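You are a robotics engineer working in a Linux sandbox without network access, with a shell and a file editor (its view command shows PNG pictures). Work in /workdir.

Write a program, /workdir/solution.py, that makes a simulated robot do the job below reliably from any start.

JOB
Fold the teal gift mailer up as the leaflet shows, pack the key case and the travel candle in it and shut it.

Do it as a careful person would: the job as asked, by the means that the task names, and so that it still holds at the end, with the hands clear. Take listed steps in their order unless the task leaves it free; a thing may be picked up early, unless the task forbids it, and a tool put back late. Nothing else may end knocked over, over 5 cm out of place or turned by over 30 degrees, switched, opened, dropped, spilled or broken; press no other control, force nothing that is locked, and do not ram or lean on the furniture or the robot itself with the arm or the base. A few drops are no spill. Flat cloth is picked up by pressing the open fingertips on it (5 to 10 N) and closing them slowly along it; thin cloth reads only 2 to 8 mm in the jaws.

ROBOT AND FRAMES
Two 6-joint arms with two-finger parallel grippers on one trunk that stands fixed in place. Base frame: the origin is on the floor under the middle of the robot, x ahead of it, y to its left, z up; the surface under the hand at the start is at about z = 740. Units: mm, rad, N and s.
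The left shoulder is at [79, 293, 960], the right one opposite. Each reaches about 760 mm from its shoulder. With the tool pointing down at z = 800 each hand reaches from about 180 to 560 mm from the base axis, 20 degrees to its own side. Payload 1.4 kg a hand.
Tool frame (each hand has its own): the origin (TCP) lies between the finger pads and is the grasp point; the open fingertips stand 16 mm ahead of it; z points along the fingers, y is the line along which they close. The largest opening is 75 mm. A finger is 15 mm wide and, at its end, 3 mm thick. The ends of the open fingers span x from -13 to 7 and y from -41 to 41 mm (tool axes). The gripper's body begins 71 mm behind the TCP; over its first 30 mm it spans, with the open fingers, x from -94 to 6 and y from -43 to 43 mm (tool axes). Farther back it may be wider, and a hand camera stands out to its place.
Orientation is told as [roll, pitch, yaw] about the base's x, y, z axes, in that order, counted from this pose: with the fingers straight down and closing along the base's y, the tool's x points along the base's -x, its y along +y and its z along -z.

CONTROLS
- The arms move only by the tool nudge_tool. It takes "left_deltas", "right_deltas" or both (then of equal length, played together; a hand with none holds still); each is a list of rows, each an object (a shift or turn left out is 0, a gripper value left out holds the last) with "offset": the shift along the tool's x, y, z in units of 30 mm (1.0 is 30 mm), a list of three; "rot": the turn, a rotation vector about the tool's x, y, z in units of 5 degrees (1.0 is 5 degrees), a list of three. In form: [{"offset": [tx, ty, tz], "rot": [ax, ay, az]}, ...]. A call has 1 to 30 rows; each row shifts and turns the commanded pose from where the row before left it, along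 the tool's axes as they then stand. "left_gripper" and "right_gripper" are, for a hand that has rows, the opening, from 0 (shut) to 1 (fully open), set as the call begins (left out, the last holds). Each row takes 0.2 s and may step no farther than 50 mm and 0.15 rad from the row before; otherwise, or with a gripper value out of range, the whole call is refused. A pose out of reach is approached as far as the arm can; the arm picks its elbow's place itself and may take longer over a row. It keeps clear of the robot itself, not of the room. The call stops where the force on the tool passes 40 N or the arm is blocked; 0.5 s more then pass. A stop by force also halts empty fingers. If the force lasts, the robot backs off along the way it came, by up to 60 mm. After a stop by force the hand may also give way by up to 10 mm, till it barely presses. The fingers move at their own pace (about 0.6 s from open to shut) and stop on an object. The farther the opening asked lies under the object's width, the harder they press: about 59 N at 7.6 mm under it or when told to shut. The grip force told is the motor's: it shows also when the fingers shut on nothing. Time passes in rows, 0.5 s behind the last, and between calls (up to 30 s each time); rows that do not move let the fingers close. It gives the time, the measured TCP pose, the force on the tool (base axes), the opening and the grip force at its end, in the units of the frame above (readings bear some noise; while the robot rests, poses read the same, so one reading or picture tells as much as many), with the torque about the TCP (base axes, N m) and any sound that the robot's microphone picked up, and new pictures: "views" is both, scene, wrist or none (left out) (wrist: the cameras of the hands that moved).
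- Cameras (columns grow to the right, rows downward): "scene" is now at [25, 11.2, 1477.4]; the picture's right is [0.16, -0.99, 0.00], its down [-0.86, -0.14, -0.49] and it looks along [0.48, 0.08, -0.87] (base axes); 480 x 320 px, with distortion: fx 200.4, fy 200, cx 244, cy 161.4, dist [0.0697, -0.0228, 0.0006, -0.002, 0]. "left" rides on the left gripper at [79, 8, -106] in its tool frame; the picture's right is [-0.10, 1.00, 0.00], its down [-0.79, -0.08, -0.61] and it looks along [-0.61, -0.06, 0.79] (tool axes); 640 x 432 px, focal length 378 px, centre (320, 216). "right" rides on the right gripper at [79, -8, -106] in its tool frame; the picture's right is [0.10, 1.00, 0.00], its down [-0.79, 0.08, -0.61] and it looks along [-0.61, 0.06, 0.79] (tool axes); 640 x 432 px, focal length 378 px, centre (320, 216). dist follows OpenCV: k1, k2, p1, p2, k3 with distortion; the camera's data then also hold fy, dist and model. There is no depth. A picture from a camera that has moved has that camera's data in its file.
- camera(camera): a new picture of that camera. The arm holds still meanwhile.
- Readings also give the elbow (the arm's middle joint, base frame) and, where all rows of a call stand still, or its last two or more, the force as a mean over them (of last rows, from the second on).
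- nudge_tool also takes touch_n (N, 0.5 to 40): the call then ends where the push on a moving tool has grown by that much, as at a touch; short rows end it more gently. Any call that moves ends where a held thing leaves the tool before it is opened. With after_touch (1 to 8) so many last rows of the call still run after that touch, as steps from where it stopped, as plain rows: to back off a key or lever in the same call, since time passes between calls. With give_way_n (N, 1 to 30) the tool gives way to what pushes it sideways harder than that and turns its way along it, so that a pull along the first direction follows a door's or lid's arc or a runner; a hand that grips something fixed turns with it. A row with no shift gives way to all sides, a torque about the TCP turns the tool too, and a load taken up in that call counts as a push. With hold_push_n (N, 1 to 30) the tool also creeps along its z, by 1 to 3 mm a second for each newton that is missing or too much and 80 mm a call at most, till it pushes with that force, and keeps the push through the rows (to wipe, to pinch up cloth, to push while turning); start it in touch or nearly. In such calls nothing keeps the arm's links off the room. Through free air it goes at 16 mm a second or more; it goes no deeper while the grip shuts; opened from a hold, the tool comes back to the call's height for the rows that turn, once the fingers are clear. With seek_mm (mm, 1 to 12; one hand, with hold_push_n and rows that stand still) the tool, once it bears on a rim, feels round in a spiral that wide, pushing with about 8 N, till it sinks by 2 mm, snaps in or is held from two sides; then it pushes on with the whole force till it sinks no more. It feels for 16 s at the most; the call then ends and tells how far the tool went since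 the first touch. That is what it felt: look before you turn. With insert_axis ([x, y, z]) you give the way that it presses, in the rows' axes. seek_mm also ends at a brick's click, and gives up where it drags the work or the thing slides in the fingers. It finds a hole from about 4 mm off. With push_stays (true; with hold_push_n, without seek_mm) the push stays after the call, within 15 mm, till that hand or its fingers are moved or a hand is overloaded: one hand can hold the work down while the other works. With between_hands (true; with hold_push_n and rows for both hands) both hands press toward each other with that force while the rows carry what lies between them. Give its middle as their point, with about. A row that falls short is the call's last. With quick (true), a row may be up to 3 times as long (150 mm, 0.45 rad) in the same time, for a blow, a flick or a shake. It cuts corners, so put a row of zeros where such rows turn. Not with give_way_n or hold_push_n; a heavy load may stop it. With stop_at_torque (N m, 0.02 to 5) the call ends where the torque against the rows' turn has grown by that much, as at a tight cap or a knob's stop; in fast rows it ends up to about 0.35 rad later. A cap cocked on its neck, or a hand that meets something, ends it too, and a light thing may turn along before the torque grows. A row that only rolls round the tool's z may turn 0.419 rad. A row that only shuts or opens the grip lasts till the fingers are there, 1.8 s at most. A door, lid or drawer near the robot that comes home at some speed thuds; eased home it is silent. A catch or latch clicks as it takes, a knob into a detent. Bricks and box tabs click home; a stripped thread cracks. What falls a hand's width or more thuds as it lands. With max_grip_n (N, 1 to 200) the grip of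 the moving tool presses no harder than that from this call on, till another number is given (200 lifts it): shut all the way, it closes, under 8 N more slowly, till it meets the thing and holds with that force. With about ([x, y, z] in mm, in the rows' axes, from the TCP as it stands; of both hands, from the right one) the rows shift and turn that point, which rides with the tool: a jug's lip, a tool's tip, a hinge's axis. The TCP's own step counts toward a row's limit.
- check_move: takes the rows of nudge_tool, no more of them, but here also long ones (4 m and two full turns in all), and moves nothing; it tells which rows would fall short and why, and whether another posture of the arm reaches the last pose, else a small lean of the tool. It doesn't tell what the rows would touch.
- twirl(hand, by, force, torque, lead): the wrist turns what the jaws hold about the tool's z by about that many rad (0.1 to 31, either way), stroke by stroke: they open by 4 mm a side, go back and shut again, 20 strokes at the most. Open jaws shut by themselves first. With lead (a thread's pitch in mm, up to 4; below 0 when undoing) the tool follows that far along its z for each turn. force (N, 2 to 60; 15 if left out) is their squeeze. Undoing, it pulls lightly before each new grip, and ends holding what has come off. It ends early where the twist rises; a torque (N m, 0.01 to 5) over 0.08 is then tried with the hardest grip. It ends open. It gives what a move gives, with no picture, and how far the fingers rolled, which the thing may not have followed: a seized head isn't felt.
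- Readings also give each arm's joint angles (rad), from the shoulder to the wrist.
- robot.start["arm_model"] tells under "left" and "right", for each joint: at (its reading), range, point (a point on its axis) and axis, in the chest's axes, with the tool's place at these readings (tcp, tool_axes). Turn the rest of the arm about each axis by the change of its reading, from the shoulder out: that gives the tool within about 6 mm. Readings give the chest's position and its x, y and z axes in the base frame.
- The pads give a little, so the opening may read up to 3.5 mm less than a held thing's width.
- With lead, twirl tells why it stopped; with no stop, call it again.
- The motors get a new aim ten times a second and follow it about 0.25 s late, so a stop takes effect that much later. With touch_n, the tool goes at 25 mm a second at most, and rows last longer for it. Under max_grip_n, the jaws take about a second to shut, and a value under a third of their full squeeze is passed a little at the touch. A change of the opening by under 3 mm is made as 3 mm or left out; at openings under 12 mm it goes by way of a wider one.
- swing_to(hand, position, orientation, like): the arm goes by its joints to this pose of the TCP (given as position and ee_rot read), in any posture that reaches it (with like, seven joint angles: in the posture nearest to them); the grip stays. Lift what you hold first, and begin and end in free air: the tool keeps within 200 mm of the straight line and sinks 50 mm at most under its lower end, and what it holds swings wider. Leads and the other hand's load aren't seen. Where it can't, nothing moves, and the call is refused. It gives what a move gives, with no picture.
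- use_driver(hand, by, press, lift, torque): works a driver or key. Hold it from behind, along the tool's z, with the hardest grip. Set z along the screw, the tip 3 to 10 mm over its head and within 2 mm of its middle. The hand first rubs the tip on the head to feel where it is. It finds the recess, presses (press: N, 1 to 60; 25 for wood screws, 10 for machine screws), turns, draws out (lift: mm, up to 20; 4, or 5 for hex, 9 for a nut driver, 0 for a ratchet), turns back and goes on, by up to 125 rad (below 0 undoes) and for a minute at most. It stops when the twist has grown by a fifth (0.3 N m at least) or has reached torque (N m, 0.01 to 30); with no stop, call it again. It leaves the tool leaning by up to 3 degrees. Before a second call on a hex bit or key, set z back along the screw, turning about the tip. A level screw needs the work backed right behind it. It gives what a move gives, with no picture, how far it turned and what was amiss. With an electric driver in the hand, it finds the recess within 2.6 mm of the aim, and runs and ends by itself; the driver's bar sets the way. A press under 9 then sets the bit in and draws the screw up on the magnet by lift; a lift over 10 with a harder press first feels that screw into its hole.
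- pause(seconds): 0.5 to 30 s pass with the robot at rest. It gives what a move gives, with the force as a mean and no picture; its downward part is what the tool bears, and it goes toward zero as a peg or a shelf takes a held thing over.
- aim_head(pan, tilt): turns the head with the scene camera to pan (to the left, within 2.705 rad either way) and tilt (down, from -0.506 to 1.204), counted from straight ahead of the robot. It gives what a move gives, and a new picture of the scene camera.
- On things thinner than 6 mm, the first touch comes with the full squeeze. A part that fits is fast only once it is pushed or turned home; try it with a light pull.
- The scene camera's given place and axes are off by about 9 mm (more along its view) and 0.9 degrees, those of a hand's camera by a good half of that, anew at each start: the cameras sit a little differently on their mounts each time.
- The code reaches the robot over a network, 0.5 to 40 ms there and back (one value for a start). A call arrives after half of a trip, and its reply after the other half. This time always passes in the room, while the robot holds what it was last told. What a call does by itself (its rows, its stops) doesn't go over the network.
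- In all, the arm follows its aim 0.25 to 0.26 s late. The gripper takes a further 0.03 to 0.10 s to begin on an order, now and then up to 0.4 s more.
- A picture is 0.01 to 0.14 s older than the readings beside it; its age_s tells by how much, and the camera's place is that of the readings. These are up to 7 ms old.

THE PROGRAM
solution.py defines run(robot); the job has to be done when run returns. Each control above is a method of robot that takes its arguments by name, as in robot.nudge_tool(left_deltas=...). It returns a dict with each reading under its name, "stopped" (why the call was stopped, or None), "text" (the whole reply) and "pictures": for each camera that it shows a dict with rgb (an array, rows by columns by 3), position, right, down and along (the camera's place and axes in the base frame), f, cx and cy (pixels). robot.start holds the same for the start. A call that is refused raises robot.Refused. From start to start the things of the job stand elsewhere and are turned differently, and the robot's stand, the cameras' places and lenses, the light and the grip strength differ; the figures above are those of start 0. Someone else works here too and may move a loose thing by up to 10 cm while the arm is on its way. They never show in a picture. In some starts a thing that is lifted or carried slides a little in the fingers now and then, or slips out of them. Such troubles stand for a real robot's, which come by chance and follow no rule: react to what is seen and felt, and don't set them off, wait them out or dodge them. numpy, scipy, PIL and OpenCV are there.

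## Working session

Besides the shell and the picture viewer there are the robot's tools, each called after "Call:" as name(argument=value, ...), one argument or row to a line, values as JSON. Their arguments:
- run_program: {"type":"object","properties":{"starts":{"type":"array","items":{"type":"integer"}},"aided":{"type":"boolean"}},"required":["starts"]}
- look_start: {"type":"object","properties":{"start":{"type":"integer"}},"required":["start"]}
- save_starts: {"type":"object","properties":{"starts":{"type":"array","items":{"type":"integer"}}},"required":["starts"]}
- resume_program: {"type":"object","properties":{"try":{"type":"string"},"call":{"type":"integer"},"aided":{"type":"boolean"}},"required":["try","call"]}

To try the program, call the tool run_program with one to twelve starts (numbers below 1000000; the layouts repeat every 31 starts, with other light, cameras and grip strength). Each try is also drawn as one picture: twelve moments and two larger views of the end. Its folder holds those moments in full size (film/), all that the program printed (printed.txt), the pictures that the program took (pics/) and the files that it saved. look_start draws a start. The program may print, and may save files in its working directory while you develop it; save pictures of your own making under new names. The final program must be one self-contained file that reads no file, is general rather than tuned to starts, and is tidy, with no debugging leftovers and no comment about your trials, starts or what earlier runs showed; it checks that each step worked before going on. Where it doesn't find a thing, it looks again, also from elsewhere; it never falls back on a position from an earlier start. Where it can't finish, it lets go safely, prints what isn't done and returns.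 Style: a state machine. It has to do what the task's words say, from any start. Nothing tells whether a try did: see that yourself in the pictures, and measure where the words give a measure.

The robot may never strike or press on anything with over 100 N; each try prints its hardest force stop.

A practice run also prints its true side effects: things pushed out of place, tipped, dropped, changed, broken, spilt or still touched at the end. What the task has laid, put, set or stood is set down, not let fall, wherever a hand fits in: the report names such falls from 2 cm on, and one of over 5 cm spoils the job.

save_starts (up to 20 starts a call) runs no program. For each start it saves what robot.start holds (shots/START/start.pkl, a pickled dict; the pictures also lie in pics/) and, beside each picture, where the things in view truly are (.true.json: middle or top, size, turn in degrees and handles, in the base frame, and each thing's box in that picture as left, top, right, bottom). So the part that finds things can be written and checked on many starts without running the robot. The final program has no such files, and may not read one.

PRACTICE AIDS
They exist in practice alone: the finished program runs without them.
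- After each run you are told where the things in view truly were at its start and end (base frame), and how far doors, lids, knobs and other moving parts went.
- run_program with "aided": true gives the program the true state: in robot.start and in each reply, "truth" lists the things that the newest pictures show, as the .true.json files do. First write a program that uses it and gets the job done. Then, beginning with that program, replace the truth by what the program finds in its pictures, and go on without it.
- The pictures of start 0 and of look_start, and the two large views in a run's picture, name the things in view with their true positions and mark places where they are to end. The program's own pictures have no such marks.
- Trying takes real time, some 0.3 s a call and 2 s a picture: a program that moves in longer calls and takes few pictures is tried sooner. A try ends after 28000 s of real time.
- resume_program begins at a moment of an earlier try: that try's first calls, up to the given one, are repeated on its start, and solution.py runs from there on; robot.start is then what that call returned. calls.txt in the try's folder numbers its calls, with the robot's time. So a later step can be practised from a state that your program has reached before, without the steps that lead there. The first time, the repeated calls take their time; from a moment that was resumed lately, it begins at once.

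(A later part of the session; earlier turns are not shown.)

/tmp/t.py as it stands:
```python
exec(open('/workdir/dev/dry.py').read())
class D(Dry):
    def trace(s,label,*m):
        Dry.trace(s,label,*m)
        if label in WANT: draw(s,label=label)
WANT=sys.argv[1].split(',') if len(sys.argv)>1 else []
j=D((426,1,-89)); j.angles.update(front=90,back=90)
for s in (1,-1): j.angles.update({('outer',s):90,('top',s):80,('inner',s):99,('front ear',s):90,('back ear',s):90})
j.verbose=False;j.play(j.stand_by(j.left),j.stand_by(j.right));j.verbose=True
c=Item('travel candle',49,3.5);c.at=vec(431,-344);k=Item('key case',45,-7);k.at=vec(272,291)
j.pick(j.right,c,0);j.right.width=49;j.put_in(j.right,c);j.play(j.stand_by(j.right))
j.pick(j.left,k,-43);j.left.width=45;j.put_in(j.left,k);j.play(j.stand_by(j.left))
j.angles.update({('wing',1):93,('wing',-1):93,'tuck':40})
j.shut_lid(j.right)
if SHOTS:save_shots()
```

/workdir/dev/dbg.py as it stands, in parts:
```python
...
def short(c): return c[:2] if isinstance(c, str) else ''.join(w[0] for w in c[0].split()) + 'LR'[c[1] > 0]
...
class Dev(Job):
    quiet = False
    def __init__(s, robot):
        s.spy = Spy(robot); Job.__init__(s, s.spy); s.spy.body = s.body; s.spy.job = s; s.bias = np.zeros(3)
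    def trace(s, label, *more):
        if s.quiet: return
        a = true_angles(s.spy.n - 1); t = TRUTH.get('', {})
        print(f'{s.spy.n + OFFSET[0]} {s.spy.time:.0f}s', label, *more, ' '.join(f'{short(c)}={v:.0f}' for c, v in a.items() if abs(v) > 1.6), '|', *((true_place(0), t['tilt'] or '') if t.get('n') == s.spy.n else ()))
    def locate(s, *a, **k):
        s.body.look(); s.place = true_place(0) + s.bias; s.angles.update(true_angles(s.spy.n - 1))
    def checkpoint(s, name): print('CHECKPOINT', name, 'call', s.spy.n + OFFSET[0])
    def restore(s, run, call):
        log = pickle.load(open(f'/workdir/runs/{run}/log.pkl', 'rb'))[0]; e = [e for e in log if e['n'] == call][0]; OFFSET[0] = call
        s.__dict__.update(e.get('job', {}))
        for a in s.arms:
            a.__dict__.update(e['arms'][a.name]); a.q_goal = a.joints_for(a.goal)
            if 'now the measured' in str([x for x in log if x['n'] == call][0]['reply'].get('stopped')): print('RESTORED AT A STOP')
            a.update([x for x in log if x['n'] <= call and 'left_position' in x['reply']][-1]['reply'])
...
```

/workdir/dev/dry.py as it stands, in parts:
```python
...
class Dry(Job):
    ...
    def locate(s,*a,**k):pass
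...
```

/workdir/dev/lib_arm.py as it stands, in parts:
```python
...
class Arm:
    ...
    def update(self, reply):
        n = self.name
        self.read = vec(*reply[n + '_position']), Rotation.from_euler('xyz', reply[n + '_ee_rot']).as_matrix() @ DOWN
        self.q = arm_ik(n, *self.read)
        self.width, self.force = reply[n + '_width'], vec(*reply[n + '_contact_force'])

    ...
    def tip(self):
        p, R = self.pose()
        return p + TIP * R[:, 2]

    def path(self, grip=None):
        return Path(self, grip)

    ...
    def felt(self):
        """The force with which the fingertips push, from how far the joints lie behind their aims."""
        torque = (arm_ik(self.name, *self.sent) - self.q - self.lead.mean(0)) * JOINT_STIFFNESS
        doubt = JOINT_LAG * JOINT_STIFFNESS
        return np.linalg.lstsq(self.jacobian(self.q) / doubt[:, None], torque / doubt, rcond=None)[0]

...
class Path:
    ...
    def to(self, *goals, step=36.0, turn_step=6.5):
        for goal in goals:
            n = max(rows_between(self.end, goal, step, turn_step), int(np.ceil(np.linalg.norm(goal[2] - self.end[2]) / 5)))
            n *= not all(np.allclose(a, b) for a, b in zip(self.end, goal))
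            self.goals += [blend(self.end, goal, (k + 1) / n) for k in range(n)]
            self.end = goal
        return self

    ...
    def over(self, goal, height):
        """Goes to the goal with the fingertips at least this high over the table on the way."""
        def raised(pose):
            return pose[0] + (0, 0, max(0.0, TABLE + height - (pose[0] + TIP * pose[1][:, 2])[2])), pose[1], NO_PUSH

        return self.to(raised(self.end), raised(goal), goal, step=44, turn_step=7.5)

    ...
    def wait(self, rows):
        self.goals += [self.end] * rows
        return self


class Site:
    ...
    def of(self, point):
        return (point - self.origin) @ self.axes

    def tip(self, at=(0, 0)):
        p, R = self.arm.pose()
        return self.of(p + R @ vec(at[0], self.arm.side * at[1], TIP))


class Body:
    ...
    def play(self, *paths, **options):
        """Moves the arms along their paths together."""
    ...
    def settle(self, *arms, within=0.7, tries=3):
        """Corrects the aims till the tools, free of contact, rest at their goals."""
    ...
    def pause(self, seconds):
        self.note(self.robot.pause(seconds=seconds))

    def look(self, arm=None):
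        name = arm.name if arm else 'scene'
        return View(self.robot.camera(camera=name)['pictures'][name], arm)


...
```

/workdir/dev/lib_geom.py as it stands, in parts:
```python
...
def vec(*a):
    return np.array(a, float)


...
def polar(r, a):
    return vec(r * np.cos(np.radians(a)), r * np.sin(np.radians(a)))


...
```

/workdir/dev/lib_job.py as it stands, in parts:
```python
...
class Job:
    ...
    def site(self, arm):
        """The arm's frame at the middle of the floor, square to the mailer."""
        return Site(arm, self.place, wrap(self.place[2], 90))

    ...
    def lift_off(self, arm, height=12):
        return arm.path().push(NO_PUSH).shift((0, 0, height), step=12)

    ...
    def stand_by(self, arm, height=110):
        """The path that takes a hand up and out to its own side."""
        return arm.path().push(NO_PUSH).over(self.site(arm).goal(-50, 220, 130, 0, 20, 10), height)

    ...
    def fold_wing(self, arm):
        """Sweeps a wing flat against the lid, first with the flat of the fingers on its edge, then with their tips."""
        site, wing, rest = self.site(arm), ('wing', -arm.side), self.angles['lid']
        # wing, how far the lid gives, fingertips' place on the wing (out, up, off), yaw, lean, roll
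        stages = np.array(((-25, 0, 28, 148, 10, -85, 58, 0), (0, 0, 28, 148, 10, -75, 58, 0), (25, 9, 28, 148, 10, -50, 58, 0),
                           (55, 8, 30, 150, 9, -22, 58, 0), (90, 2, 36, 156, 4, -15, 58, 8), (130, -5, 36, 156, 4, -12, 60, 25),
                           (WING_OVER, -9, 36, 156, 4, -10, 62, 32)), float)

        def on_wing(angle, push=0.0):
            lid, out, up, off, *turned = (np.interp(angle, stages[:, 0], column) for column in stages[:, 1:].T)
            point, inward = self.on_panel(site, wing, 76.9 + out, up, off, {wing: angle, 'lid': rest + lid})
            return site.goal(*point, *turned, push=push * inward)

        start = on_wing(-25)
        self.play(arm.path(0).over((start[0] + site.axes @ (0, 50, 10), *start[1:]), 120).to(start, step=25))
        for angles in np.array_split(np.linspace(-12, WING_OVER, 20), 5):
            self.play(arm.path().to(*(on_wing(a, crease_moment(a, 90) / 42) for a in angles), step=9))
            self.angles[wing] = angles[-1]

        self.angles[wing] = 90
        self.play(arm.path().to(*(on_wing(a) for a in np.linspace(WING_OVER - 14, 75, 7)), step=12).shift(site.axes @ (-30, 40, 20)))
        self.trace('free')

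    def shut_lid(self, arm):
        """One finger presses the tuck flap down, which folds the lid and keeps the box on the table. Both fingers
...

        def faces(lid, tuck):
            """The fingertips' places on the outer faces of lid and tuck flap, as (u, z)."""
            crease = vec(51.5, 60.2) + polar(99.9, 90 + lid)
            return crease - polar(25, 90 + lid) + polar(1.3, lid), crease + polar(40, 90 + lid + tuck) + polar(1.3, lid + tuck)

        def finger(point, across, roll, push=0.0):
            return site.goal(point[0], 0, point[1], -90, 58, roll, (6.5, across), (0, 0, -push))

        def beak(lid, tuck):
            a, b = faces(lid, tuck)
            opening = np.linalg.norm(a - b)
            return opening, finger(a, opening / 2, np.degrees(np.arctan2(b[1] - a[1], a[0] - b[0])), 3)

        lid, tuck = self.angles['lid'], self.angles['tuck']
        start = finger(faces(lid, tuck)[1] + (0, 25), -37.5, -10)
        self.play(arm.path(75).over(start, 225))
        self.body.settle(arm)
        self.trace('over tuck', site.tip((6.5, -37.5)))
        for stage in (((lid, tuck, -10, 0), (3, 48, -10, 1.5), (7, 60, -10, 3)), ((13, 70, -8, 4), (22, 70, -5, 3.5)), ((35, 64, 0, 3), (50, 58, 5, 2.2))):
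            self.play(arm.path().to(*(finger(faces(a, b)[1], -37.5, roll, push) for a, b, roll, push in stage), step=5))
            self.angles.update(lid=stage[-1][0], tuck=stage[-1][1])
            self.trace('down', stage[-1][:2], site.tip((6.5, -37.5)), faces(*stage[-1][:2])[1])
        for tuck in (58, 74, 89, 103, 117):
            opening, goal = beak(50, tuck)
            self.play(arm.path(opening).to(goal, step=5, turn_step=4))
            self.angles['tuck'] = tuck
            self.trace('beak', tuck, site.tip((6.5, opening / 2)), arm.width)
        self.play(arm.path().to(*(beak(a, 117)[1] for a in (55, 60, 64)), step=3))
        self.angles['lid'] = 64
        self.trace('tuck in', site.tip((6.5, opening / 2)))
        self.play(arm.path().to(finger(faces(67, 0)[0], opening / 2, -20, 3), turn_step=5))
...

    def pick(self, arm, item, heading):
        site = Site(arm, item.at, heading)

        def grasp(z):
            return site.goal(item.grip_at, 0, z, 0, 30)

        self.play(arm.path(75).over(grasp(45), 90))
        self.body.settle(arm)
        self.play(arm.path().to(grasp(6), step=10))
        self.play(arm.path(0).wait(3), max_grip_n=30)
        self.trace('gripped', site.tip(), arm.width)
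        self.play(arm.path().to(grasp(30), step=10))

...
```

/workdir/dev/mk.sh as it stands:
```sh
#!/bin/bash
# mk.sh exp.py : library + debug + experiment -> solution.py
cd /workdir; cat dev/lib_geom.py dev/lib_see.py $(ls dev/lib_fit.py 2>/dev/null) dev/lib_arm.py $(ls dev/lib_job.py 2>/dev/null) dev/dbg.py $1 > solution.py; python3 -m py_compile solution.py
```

Call:
resume_program(
  try="runs/056_start29",
  call=160,
  aided=true,
)

```text
start 29: the program ran to its end; ended at 497 s after 72 calls; force stops 0; side effects: none; picture: runs/061_start29/film.png
truly, at the start (base frame, mm): teal gift mailer middle [440.0, 5.0, 741.0], turned 9.0 degrees; key case middle [272.0, 291.0, 748.0], turned 137.0 degrees; teal gift mailer inside top [440.0, 9.0, 743.0], turned 9.0 degrees; travel candle middle [431.0, -344.0, 749.0], turned -137.0 degrees; teal gift mailer left lid wing middle [318.0, 149.0, 741.0], turned to 0.0 degrees (shut 90.0, open 0.0); teal gift mailer lid middle [416.0, 164.0, 741.0], turned to -0.0 degrees (shut 90.0, open 0.0); teal gift mailer left front ear middle [346.0, -90.0, 741.0], turned to -0.0 degrees (shut 90.0, open 0.0); teal gift mailer tuck flap middle [404.0, 238.0, 741.0], turned to -0.0 degrees (shut 90.0, open 0.0); teal gift mailer left back ear middle [322.0, 67.0, 741.0], turned to 0.0 degrees (shut 90.0, open 0.0); teal gift mailer back wall middle [428.0, 85.0, 741.0], turned to -0.0 degrees (shut 90.0, open 0.0); teal gift mailer front wall middle [452.0, -75.0, 741.0], turned to 0.0 degrees (shut 90.0, open 0.0); teal gift mailer left outer wall middle [324.0, -13.0, 741.0], turned to -0.0 degrees (shut 90.0, open 0.0); teal gift mailer left wall top middle [291.0, -18.0, 741.0], turned to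 -0.0 degrees (shut 90.0, open 0.0); teal gift mailer right lid wing middle [513.0, 179.0, 741.0], turned to 0.0 degrees (shut 90.0, open 0.0); teal gift mailer left inner wall middle [259.0, -23.0, 741.0], turned to -0.0 degrees (shut 90.0, open 0.0); teal gift mailer right back ear middle [534.0, 100.0, 741.0], turned to 0.0 degrees (shut 90.0, open 0.0)
truly, at the end (base frame, mm): teal gift mailer middle [427.0, 1.0, 741.0], turned -89.0 degrees; key case middle [429.0, 29.0, 751.0], turned -178.0 degrees; teal gift mailer inside top [431.0, 1.0, 743.0], turned -89.0 degrees; travel candle middle [421.0, -27.0, 752.0], turned -135.0 degrees; teal gift mailer left wall top middle [427.0, 86.0, 801.0], turned to 80.9 degrees (shut 90.0, open 0.0); teal gift mailer right wall top middle [428.0, -85.0, 801.0], turned to 80.4 degrees (shut 90.0, open 0.0); teal gift mailer left lid wing middle [459.0, 79.0, 851.0], turned to 86.8 degrees (shut 90.0, open 0.0); teal gift mailer right lid wing middle [461.0, -77.0, 851.0], turned to 87.5 degrees (shut 90.0, open 0.0); teal gift mailer left front ear middle [397.0, 85.0, 770.0], turned to 89.4 degrees (shut 90.0, open 0.0); teal gift mailer left outer wall middle [426.0, 89.0, 771.0], turned to 89.6 degrees (shut 90.0, open 0.0); teal gift mailer right outer wall middle [428.0, -88.0, 771.0], turned to 89.6 degrees (shut 90.0, open 0.0); teal gift mailer left inner wall middle [427.0, 82.0, 773.0], turned to 98.3 degrees (shut 90.0, open 0.0); teal gift mailer right inner wall middle [428.0, -81.0, 773.0], turned to 98.8 degrees (shut 90.0, open 0.0); teal gift mailer tuck flap middle [466.0, 1.0, 920.0], turned to 43.3 degrees (shut 90.0, open 0.0); teal gift mailer front wall middle [376.0, 0.0, 771.0], turned to 89.5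 degrees (shut 90.0, open 0.0); teal gift mailer lid middle [481.0, 1.0, 850.0], turned to -1.2 degrees (shut 90.0, open 0.0)
truly, parts that move: teal gift mailer left lid wing turns from 90 (shut) to 0 (open) degrees: 0 at the start, -0.5 to 170.4 on the way, 86.8 at the end; teal gift mailer lid turns from 90 (shut) to 0 (open) degrees: -0 at the start, -7.5 to 4.3 on the way, -1.2 at the end; teal gift mailer left front ear turns from 90 (shut) to 0 (open) degrees: -0 at the start, -0 to 90 on the way, 89.4 at the end; teal gift mailer tuck flap turns from 90 (shut) to 0 (open) degrees: -0 at the start, -0 to 85.3 on the way, 43.3 at the end; teal gift mailer left back ear turns from 90 (shut) to 0 (open) degrees: 0 at the start, 0 to 90 on the way, 89.4 at the end; teal gift mailer back wall turns from 90 (shut) to 0 (open) degrees: -0 at the start, -0 to 91.3 on the way, 89.2 at the end; teal gift mailer front wall turns from 90 (shut) to 0 (open) degrees: 0 at the start, 0 to 89.5 on the way, 89.5 at the end; teal gift mailer left outer wall turns from 90 (shut) to 0 (open) degrees: -0 at the start, -0 to 90.4 on the way, 89.6 at the end
167 391s gripped [ 3.7 -0.8  5.6] 47.7 fr=89 oL=90 tL=80 iL=99 feL=89 beL=89 oR=90 tR=80 iR=99 | [426.4   0.7 -89. ] 
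172 397s over box [-1.1 26.6 82.2] fr=89 ba=90 oL=90 tL=80 iL=99 feL=89 oR=90 tR=80 iR=99 | [426.4   0.6 -89.1] 
173 400s down [-4.3 29.1  7.5] 47.7 fr=89 ba=90 oL=90 tL=80 iL=99 feL=89 beL=89 oR=90 tR=80 iR=99 | [426.4   0.6 -89.1] 
175 403s packed fr=89 ba=90 oL=90 tL=80 iL=99 feL=89 oR=90 tR=80 iR=99 | [426.4   0.6 -89.1] 
{'centre': [420.0, -27.0, 752.0], 'yaw': -135.0, 'tilt': 0} [426.3   0.7 -89. ]
183 413s gripped [-5.7  0.9  6.6] 43.8 fr=89 ba=90 oL=90 tL=80 iL=99 feL=89 oR=90 tR=80 iR=99 | [426.4   0.6 -89.1] 
188 420s over box [-3.6 27.1 78.7] fr=89 ba=90 oL=90 tL=80 iL=99 feL=89 beL=89 tR=80 iR=99 | [426.3   0.7 -89.2] 
189 422s down [-4.2 28.7  9.9] 43.8 fr=89 ba=90 oL=90 tL=80 iL=99 feL=89 beL=89 oR=90 tR=80 iR=99 | [426.6   0.6 -89.1] 
191 425s packed fr=89 ba=90 oL=90 tL=80 iL=99 feL=89 beL=89 tR=80 iR=99 | [426.6   0.7 -89.1] 
{'centre': [428.0, 29.0, 751.0], 'yaw': -178.0, 'tilt': 0} [426.7   0.7 -89. ]
CHECKPOINT packed call 193
196 432s wall held [-17.3  85.6  42.8] 8.7 fr=89 ba=90 tL=80 iL=99 feL=89 oR=90 tR=81 iR=100 | [426.6   2.  -89. ] 
204 447s free fr=89 ba=89 oL=90 tL=80 iL=99 feL=89 beL=89 wL=87 oR=90 tR=81 iR=100 | [426.8   1.8 -89.3] 
209 452s one wing fr=89 oL=90 tL=80 iL=99 feL=89 beL=89 wL=87 oR=90 tR=80 iR=99 | [426.9   1.7 -89.3] 
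212 457s wall held [-17.2  85.2  44.6] 8.7 fr=89 ba=89 oL=90 tL=80 iL=100 feL=90 beL=90 wL=87 tR=80 iR=99 | [426.7   0.5 -89.4] 
220 472s free fr=89 ba=89 oL=90 tL=81 iL=99 feL=90 beL=90 wL=87 oR=90 tR=80 iR=99 wR=88 | [427.2   0.6 -89.3] 
222 478s tuck held [ 57.3  44.1 196. ] 2.1 fr=90 ba=89 oL=90 tL=81 iL=99 feL=90 beL=90 wL=87 tR=80 wR=88 | [427.3   0.7 -89.2] 
223 481s tuck over [ 41.3  46.2 163.3] fr=90 ba=87 li=-8 tu=85 oL=90 tL=81 iL=99 feL=90 beL=89 wL=87 tR=80 wR=88 | [427.3   0.7 -89.2] 
227 490s free fr=90 ba=89 tu=43 oL=90 tL=81 iL=99 feL=90 beL=90 wL=87 tR=80 wR=88 | [427.3   0.7 -89.2] 
232 497s flaps fr=90 tu=43 oL=90 tL=81 iL=98 feL=89 beL=89 wL=87 oR=90 tR=80 iR=99 wR=88 | [427.1   0.7 -89.3] 
CHECKPOINT flaps call 232
```

```bash
cd /workdir
sed -i 's/^        self.angles\[wing\] = 90/        self.body.pause(2)\n        self.angles[wing] = 93/' dev/lib_job.py
cat > dev/x.py <<'E'
def experiment(j):
    j.restore('061_start29', 232)
    j.locate()
    j.shut_lid(j.right)
    j.play(j.lift_off(j.right, 30)); j.trace('off')
    j.play(j.stand_by(j.right)); j.body.pause(3); j.locate(); j.trace('end')
E
dev/mk.sh dev/x.py
```

```text
(no output)
```

Call:
resume_program(
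  try="runs/061_start29",
  call=232,
  aided=true,
)

```text
start 29: the program ran to its end; ended at 534 s after 22 calls; force stops 0; side effects: none; picture: runs/062_start29/film.png
truly, at the start (base frame, mm): teal gift mailer middle [440.0, 5.0, 741.0], turned 9.0 degrees; key case middle [272.0, 291.0, 748.0], turned 137.0 degrees; teal gift mailer inside top [440.0, 9.0, 743.0], turned 9.0 degrees; travel candle middle [431.0, -344.0, 749.0], turned -137.0 degrees; teal gift mailer left lid wing middle [318.0, 149.0, 741.0], turned to 0.0 degrees (shut 90.0, open 0.0); teal gift mailer lid middle [416.0, 164.0, 741.0], turned to -0.0 degrees (shut 90.0, open 0.0); teal gift mailer left front ear middle [346.0, -90.0, 741.0], turned to -0.0 degrees (shut 90.0, open 0.0); teal gift mailer tuck flap middle [404.0, 238.0, 741.0], turned to -0.0 degrees (shut 90.0, open 0.0); teal gift mailer left back ear middle [322.0, 67.0, 741.0], turned to 0.0 degrees (shut 90.0, open 0.0); teal gift mailer back wall middle [428.0, 85.0, 741.0], turned to -0.0 degrees (shut 90.0, open 0.0); teal gift mailer front wall middle [452.0, -75.0, 741.0], turned to 0.0 degrees (shut 90.0, open 0.0); teal gift mailer left outer wall middle [324.0, -13.0, 741.0], turned to -0.0 degrees (shut 90.0, open 0.0); teal gift mailer left wall top middle [291.0, -18.0, 741.0], turned to -0.0 degrees (shut 90.0, open 0.0); teal gift mailer right lid wing middle [513.0, 179.0, 741.0], turned to 0.0 degrees (shut 90.0, open 0.0); teal gift mailer left inner wall middle [259.0, -23.0, 741.0], turned to -0.0 degrees (shut 90.0, open 0.0); teal gift mailer right back ear middle [534.0, 100.0, 741.0], turned to 0.0 degrees (shut 90.0, open 0.0)
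truly, at the end (base frame, mm): teal gift mailer middle [354.0, -56.0, 741.0], turned -81.0 degrees; key case middle [358.0, -27.0, 751.0], turned -170.0 degrees; teal gift mailer inside top [358.0, -55.0, 743.0], turned -81.0 degrees; travel candle middle [383.0, -86.0, 752.0], turned -125.0 degrees; teal gift mailer right lid wing middle [393.0, -136.0, 848.0], turned to 67.9 degrees (shut 90.0, open 0.0); teal gift mailer right wall top middle [367.0, -140.0, 800.0], turned to 94.8 degrees (shut 90.0, open 0.0); teal gift mailer right outer wall middle [367.0, -143.0, 771.0], turned to 89.6 degrees (shut 90.0, open 0.0); teal gift mailer right inner wall middle [366.0, -136.0, 771.0], turned to 84.5 degrees (shut 90.0, open 0.0); teal gift mailer tuck flap middle [375.0, -53.0, 918.0], turned to 37.9 degrees (shut 90.0, open 0.0); teal gift mailer lid middle [399.0, -49.0, 850.0], turned to 7.2 degrees (shut 90.0, open 0.0); teal gift mailer left lid wing middle [367.0, 25.0, 848.0], turned to 86.5 degrees (shut 90.0, open 0.0); teal gift mailer front wall middle [303.0, -64.0, 771.0], turned to 89.5 degrees (shut 90.0, open 0.0); teal gift mailer back wall middle [405.0, -48.0, 771.0], turned to 89.7 degrees (shut 90.0, open 0.0); teal gift mailer left wall top middle [341.0, 28.0, 801.0], turned to 80.9 degrees (shut 90.0, open 0.0); teal gift mailer left outer wall middle [341.0, 32.0, 771.0], turned to 89.6 degrees (shut 90.0, open 0.0); teal gift mailer left inner wall middle [342.0, 25.0, 773.0], turned to 98.3 degrees (shut 90.0, open 0.0)
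truly, parts that move: teal gift mailer left lid wing turns from 90 (shut) to 0 (open) degrees: 0 at the start, -0.5 to 170.4 on the way, 86.5 at the end; teal gift mailer lid turns from 90 (shut) to 0 (open) degrees: -0 at the start, -7.5 to 25.7 on the way, 7.2 at the end; teal gift mailer left front ear turns from 90 (shut) to 0 (open) degrees: -0 at the start, -0 to 90 on the way, 89.4 at the end; teal gift mailer tuck flap turns from 90 (shut) to 0 (open) degrees: -0 at the start, -0 to 85.3 on the way, 37.9 at the end; teal gift mailer left back ear turns from 90 (shut) to 0 (open) degrees: 0 at the start, 0 to 90 on the way, 89.5 at the end; teal gift mailer back wall turns from 90 (shut) to 0 (open) degrees: -0 at the start, -0 to 91.3 on the way, 89.7 at the end; teal gift mailer front wall turns from 90 (shut) to 0 (open) degrees: 0 at the start, 0 to 89.5 on the way, 89.5 at the end; teal gift mailer left outer wall turns from 90 (shut) to 0 (open) degrees: -0 at the start, -0 to 90.4 on the way, 89.6 at the end
237 503s over tuck [ 28.4  -1.2 217.3] ba=89 tu=43 oL=90 tL=81 iL=98 feL=89 beL=89 wL=87 tR=80 iR=99 wR=88 | [427.2   0.7 -89.3] 
238 506s down (7, 60) [  1.5   2.5 171.9] [  3.  176.2] fr=90 ba=91 li=8 tu=65 oL=90 tL=81 feL=89 wL=87 oR=90 tR=80 iR=99 wR=88 | [427.2   0.6 -89.3] 
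239 508s down (22, 70) [-28.8   3.3 148.6] [-25.9 152.7] fr=90 ba=91 li=2 tu=48 oL=90 tL=81 iL=98 wL=87 oR=90 tR=80 iR=99 wR=88 | [427.2   0.6 -89.3] 
240 511s down (50, 58) [-52.9   1.  113.2] [-63.5 113.3] fr=90 ba=91 li=4 tu=52 oL=90 tL=81 iL=98 beL=90 wL=87 oR=90 tR=80 iR=99 wR=87 | [402.6  18.8 -89. ] 
241 512s beak 58 [ -2.    6.1 102.5] 59.1 fr=90 ba=91 li=3 tu=48 tL=81 iL=98 beL=90 wL=87 oR=90 tR=80 iR=99 wR=87 | [379.7  21.3 -93.8] 
242 513s beak 74 [ -8.7   7.3 101.5] 54.0 fr=90 ba=91 li=6 tu=51 tL=81 iL=98 beL=90 wL=87 oR=90 tR=80 iR=99 wR=87 | [375.   22.5 -95.1] 
243 514s beak 89 [-11.    4.6 104.1] 49.2 fr=90 ba=91 li=10 tu=52 tL=81 iL=98 beL=90 wL=87 oR=90 tR=80 iR=99 wR=80 | [374.3  24.2 -94. ] 
244 515s beak 103 [ -9.3   4.2 104.9] 44.1 fr=90 ba=91 li=13 tu=51 tL=81 iL=98 beL=90 wL=87 oR=90 tR=80 iR=99 wR=66 | [371.3  27.  -92.2] 
245 517s beak 117 [ -8.1  -1.3 110.3] 38.1 fr=90 ba=91 li=20 tu=48 tL=81 iL=98 beL=90 wL=87 oR=90 tR=87 iR=92 wR=67 | [372.4  30.5 -87.1] 
246 519s tuck in [ -6.2  -3.4 117.9] fr=90 ba=91 li=26 tu=51 oL=90 tL=81 iL=98 wL=87 oR=90 tR=96 iR=83 wR=66 | [373.6  32.2 -85.1] 
247 521s tuck let go [-12.9   3.8  93.9] fr=90 ba=91 li=19 tu=42 oL=90 tL=81 iL=98 wL=87 oR=90 tR=95 iR=84 wR=67 | [373.4  32.6 -86.3] 
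248 523s shut [ 1.2 -3.4 82.2] fr=90 ba=90 li=2 tu=46 oL=90 tL=81 iL=98 wL=87 oR=90 tR=95 iR=84 wR=62 | [369.6  37.8 -85.9] 4
249 524s pressed [ 1.7 -1.7 79.7] fr=90 ba=90 li=3 tu=48 oL=90 tL=81 iL=98 wL=87 oR=90 tR=95 iR=84 wR=62 | [369.8  37.8 -85.9] 5
251 527s off fr=90 ba=90 tu=40 tL=81 iL=98 beL=90 wL=87 oR=90 tR=95 iR=84 wR=61 | [337.7  25.7 -84.6] 9
254 534s end fr=90 ba=90 li=7 tu=38 oL=90 tL=81 beL=90 wL=86 oR=90 tR=95 iR=84 wR=68 | [354.  -56.  -81.3]
```

```bash
cd /workdir; python3 - <<'E'
s=open('/workdir/dev/lib_job.py').read()
s=s.replace('''        def faces(lid, tuck):''','''        def faces(lid, tuck, out=40.0):''').replace("crease + polar(40, 90 + lid + tuck)","crease + polar(out, 90 + lid + tuck)")
a=s.index("        start = finger(faces(lid, tuck)[1]"); b=s.index("        for tuck in (58, 74")
s=s[:a]+'''        start = finger(faces(lid, tuck, 25)[1] + (-8, 25), -37.5, -10)
        self.play(arm.path(75).over(start, 225))
        self.body.settle(arm)
        self.trace('over tuck', site.tip((6.5, -37.5)))
        for a, b, roll, push in ((lid, tuck, -10, 0), (3, 49, -10, 1), (7, 55, -10, 2), (13, 59, -8, 2.6), (20, 61, -6, 3), (28, 62, -3, 3.3), (36, 61, 0, 3), (43, 59, 2, 2.7), (50, 56, 5, 2.4)):
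            self.play(arm.path().to(finger(faces(a, b, 25)[1], -37.5, roll, push), step=5))
            self.angles.update(lid=a, tuck=b)
            self.trace('down', a, b, site.tip((6.5, -37.5)), faces(a, b, 25)[1], site.of(site.origin + arm.felt()))
        return
'''+s[b:]
open('/workdir/dev/lib_job.py','w').write(s)
E
cat > dev/x.py <<'E'
def experiment(j):
    j.restore('061_start29', 232)
    j.locate()
    j.shut_lid(j.right)
    j.body.look(j.right)
E
dev/mk.sh dev/x.py
```

```text
(no output)
```

Call:
resume_program(
  try="runs/061_start29",
  call=232,
  aided=true,
)

```text
start 29: the program ran to its end; ended at 514 s after 15 calls; force stops 0; side effects: gift lid is still touched; gift flap is still touched; picture: runs/063_start29/film.png
truly, at the start (base frame, mm): teal gift mailer middle [440.0, 5.0, 741.0], turned 9.0 degrees; key case middle [272.0, 291.0, 748.0], turned 137.0 degrees; teal gift mailer inside top [440.0, 9.0, 743.0], turned 9.0 degrees; travel candle middle [431.0, -344.0, 749.0], turned -137.0 degrees; teal gift mailer left lid wing middle [318.0, 149.0, 741.0], turned to 0.0 degrees (shut 90.0, open 0.0); teal gift mailer lid middle [416.0, 164.0, 741.0], turned to -0.0 degrees (shut 90.0, open 0.0); teal gift mailer left front ear middle [346.0, -90.0, 741.0], turned to -0.0 degrees (shut 90.0, open 0.0); teal gift mailer tuck flap middle [404.0, 238.0, 741.0], turned to -0.0 degrees (shut 90.0, open 0.0); teal gift mailer left back ear middle [322.0, 67.0, 741.0], turned to 0.0 degrees (shut 90.0, open 0.0); teal gift mailer back wall middle [428.0, 85.0, 741.0], turned to -0.0 degrees (shut 90.0, open 0.0); teal gift mailer front wall middle [452.0, -75.0, 741.0], turned to 0.0 degrees (shut 90.0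, open 0.0); teal gift mailer left outer wall middle [324.0, -13.0, 741.0], turned to -0.0 degrees (shut 90.0, open 0.0); teal gift mailer left wall top middle [291.0, -18.0, 741.0], turned to -0.0 degrees (shut 90.0, open 0.0); teal gift mailer right lid wing middle [513.0, 179.0, 741.0], turned to 0.0 degrees (shut 90.0, open 0.0); teal gift mailer left inner wall middle [259.0, -23.0, 741.0], turned to -0.0 degrees (shut 90.0, open 0.0); teal gift mailer right back ear middle [534.0, 100.0, 741.0], turned to 0.0 degrees (shut 90.0, open 0.0)
truly, at the end (base frame, mm): teal gift mailer middle [426.0, 1.0, 741.0], turned -90.0 degrees; key case middle [428.0, 29.0, 751.0], turned -178.0 degrees; teal gift mailer inside top [430.0, 1.0, 743.0], turned -90.0 degrees; travel candle middle [420.0, -27.0, 752.0], turned -135.0 degrees; teal gift mailer tuck flap middle [424.0, 1.0, 903.0], turned to 61.0 degrees (shut 90.0, open 0.0); teal gift mailer lid middle [463.0, 1.0, 849.0], turned to 13.9 degrees (shut 90.0, open 0.0); teal gift mailer right lid wing middle [442.0, -77.0, 843.0], turned to 87.5 degrees (shut 90.0, open 0.0); teal gift mailer left lid wing middle [441.0, 79.0, 843.0], turned to 86.8 degrees (shut 90.0, open 0.0); teal gift mailer right wall top middle [426.0, -84.0, 801.0], turned to 80.4 degrees (shut 90.0, open 0.0); teal gift mailer front wall middle [374.0, 1.0, 771.0], turned to 89.5 degrees (shut 90.0, open 0.0); teal gift mailer back wall middle [476.0, 1.0, 771.0], turned to 91.3 degrees (shut 90.0, open 0.0); teal gift mailer left wall top middle [425.0, 86.0, 801.0], turned to 80.9 degrees (shut 90.0, open 0.0); teal gift mailer right inner wall middle [426.0, -80.0, 773.0], turned to 98.8 degrees (shut 90.0, open 0.0); teal gift mailer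 left inner wall middle [425.0, 82.0, 773.0], turned to 98.3 degrees (shut 90.0, open 0.0); teal gift mailer left outer wall middle [425.0, 89.0, 771.0], turned to 89.6 degrees (shut 90.0, open 0.0); teal gift mailer left front ear middle [396.0, 86.0, 770.0], turned to 89.4 degrees (shut 90.0, open 0.0)
truly, parts that move: teal gift mailer left lid wing turns from 90 (shut) to 0 (open) degrees: 0 at the start, 0 to 86.8 on the way, 86.8 at the end; teal gift mailer lid turns from 90 (shut) to 0 (open) degrees: -0 at the start, -1.2 to 15.7 on the way, 13.9 at the end; teal gift mailer left front ear turns from 90 (shut) to 0 (open) degrees: -0 at the start, -0 to 89.4 on the way, 89.4 at the end; teal gift mailer tuck flap turns from 90 (shut) to 0 (open) degrees: -0 at the start, -0 to 81.8 on the way, 61 at the end; teal gift mailer left back ear turns from 90 (shut) to 0 (open) degrees: 0 at the start, 0 to 0 on the way, 0 at the end; teal gift mailer back wall turns from 90 (shut) to 0 (open) degrees: -0 at the start, -0 to 91.3 on the way, 91.3 at the end; teal gift mailer front wall turns from 90 (shut) to 0 (open) degrees: 0 at the start, 0 to 89.5 on the way, 89.5 at the end; teal gift mailer left outer wall turns from 90 (shut) to 0 (open) degrees: -0 at the start, -0 to 89.6 on the way, 89.6 at the end
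237 503s over tuck [ 28.1  -0.9 203.5] ba=89 tu=43 oL=90 tL=81 iL=98 feL=89 wL=87 oR=90 tR=80 iR=99 wR=88 | [427.1   0.6 -89.3] 
238 505s down -1.2 43.3 [ 38.   -1.4 183.3] [ 37.8 179.5] [ 0.4 -0.3 -0.2] ba=89 tu=45 oL=90 tL=81 iL=98 feL=89 wL=87 oR=90 tR=80 iR=99 wR=88 | [427.1   0.6 -89.3] 
239 506s down 3 49 [ 28.2  -0.  176.7] [ 27.4 176.4] [ 0.2 -0.5 -1.9] ba=90 li=4 tu=49 oL=90 tL=81 iL=98 feL=89 wL=87 oR=90 tR=80 iR=99 wR=88 | [427.4   0.7 -89.6] 
240 507s down 7 55 [ 17.5  -0.2 171.4] [ 17.9 172.2] [ 0.3 -0.5 -2.9] ba=91 li=7 tu=56 oL=90 tL=81 iL=98 feL=89 wL=87 oR=90 tR=80 iR=99 wR=88 | [427.4   0.7 -89.6] 
241 508s down 13 59 [  5.4   0.2 165. ] [  5.7 166.5] [-0.6  0.  -1.7] fr=90 ba=91 li=13 tu=60 tL=81 iL=98 feL=89 wL=87 oR=90 tR=80 iR=99 wR=88 | [427.3   0.5 -89.4] 
242 510s down 20 61 [-10.3   0.9 157.4] [ -7.2 159.3] [-0.4 -0.2 -2.3] fr=90 ba=91 li=16 tu=72 oL=90 tL=81 iL=98 wL=87 oR=90 tR=80 iR=99 wR=88 | [427.4   0.6 -89.5] 
243 511s down 28 62 [-25.    1.5 149.6] [-20.4 149.7] [ 0.4 -1.1 -2.7] fr=90 ba=91 li=15 tu=82 oL=90 tL=81 iL=98 wL=87 oR=90 tR=80 iR=99 wR=88 | [427.4   0.6 -89.5] 
244 512s down 36 61 [-35.3   2.9 132.6] [-32.2 139.3] [-0.3 -1.  -1.9] fr=90 ba=91 li=8 tu=51 oL=90 tL=81 iL=98 wL=87 oR=90 tR=80 iR=99 wR=88 | [427.2   0.6 -89.3] 
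245 513s down 43 59 [-38.5   2.6 125.9] [-41.4 129.3] [-1.  -1.1 -2.2] fr=90 ba=91 li=11 tu=57 oL=90 tL=81 iL=98 wL=87 oR=90 tR=80 iR=99 wR=88 | [426.4   0.6 -89.7] 
246 514s down 50 56 [-41.6   1.  121.1] [-49.4 118.8] [-1.6 -1.  -2.2] fr=90 ba=91 li=14 tu=61 oL=90 tL=81 iL=98 wL=87 oR=90 tR=80 iR=99 wR=88 | [425.6   1.  -89.8]
```

```bash
cd /workdir
python3 - <<'E'
s=open('/workdir/dev/lib_job.py').read()
a=s.index("        def faces(lid, tuck, out=40.0):"); b=s.index("    def pick(self, arm, item, heading):")
s=s[:a]+'''        def faces(lid, tuck):
            """The fingertips' places on the outer faces of lid and tuck flap, as (u, z)."""
            crease = vec(51.5, 60.2) + polar(99.9, 90 + lid)
            return crease - polar(18, 90 + lid) + polar(1.3, lid), crease + polar(37, 90 + lid + tuck) + polar(1.3, lid + tuck)

        def finger(point, across, roll, push=0.0):
            return site.goal(point[0], 10, point[1], -90, 55, roll, (6.5, across), (0, 0, -push))

        def beak(lid, tuck):
            a, b = faces(lid, tuck)
            opening = np.linalg.norm(a - b)
            return opening, finger(a, opening / 2, np.degrees(np.arctan2(b[1] - a[1], a[0] - b[0])), np.interp(lid, (20, 60), (4.5, 2.5)))

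        lid, tuck = self.angles['lid'], self.angles['tuck']
        self.play(arm.path(50).over(finger(faces(lid, tuck)[1] + (-5, 22), -25, 22), 215))
        self.body.settle(arm)
        self.trace('over tuck', site.tip((6.5, -25)))
        for a, b, push in ((lid, tuck, 0), (5, 58, 1.5), (11, 72, 3)):
            self.play(arm.path().to(finger(faces(a, b)[1], -25, 22, push), step=5))
            self.angles.update(lid=a, tuck=b)
            self.trace('down', a, b, site.tip((6.5, -25)), faces(a, b)[1])
        for lid, tuck in ((17, 76), (24, 82), (25, 94), (25, 106), (25, 117), (35, 117), (45, 117), (55, 117), (64, 117)):
            opening, goal = beak(lid, tuck)
            self.play(arm.path(opening).to(goal, step=5, turn_step=4))
            self.angles.update(lid=lid, tuck=tuck)
            self.trace('beak', lid, tuck, site.tip((6.5, opening / 2)), faces(lid, tuck)[0], arm.width)
        self.play(arm.path().to(finger(faces(67, 0)[0], opening / 2, -20, 3), turn_step=5))
        self.angles.update(lid=67, tuck=103)
        self.trace('tuck let go', site.tip((6.5, opening / 2)))
        self.play(arm.path().to(*(finger(faces(a, 0)[0], opening / 2, np.interp(a, (67, 85), (-20, 10)), 3) for a in (74, 82, 90)), step=4))
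        self.angles.update(lid=90, tuck=90)
        self.trace('shut', site.tip((6.5, opening / 2)))
        self.play(arm.path().push((0, 0, -8)).wait(2))
        self.trace('pressed', site.tip((6.5, opening / 2)))

'''+s[b:]
open('/workdir/dev/lib_job.py','w').write(s)
s=open('dev/dbg.py').read()
s=s.replace("for c, v in a.items() if abs(v) > 1.6)","for c, v in a.items() if abs(v) > 1.6 and (not s.only or short(c) in s.only))").replace("    quiet = False\n","    quiet = False; only = ()\n")
open('dev/dbg.py','w').write(s)
E
python3 /tmp/t.py | sed -n '27,70p' | grep -v '^--'
cat > dev/x.py <<'E'
def experiment(j):
    j.restore('061_start29', 232); j.only = ('li', 'tu', 'wL', 'wR', 'ba')
    j.locate()
    j.shut_lid(j.right)
    j.play(j.lift_off(j.right, 30)); j.trace('off')
    j.play(j.stand_by(j.right)); j.body.pause(3); j.locate(); j.trace('end')
E
dev/mk.sh dev/x.py
```

```text
   n=15 R JOINT3 0.08@13
   n=5 R JOINT4 0.15@0 tu:tip 1@4
   n=5 R li:tip 4@4 tu:fing -4@3
   n=4 R li:tip -1@3 tu:tip -4@3
   n=3 R li:tip -3@2 tu:tip -2@1
   n=3 R li:tip -3@2 tu:tip -3@2
   n=3 R li:tip -1@2 tu:tip -1@0
   n=3 R li:tip -1@0 tu:tip -3@2
   n=3 R li:tip -1@0 tu:tip -3@2
   n=4 R li:tip -3@0 tu:tip -3@0
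   n=4 R li:tip -3@0 tu:tip -3@0
   n=4 R li:tip -3@0 tu:tip -3@0
   n=4 R JOINT4 0.09@3 fr:tip 6@3 li:fing -3@1 tu:tip -3@3
   n=9 R fr:tip 7@0 li:tip -2@8 tu:tip 2@0
   n=8 R li:fing -6@6 tu:rail -2@7 wR:rail 7@7
   n=3 R li:tip 1@0
```

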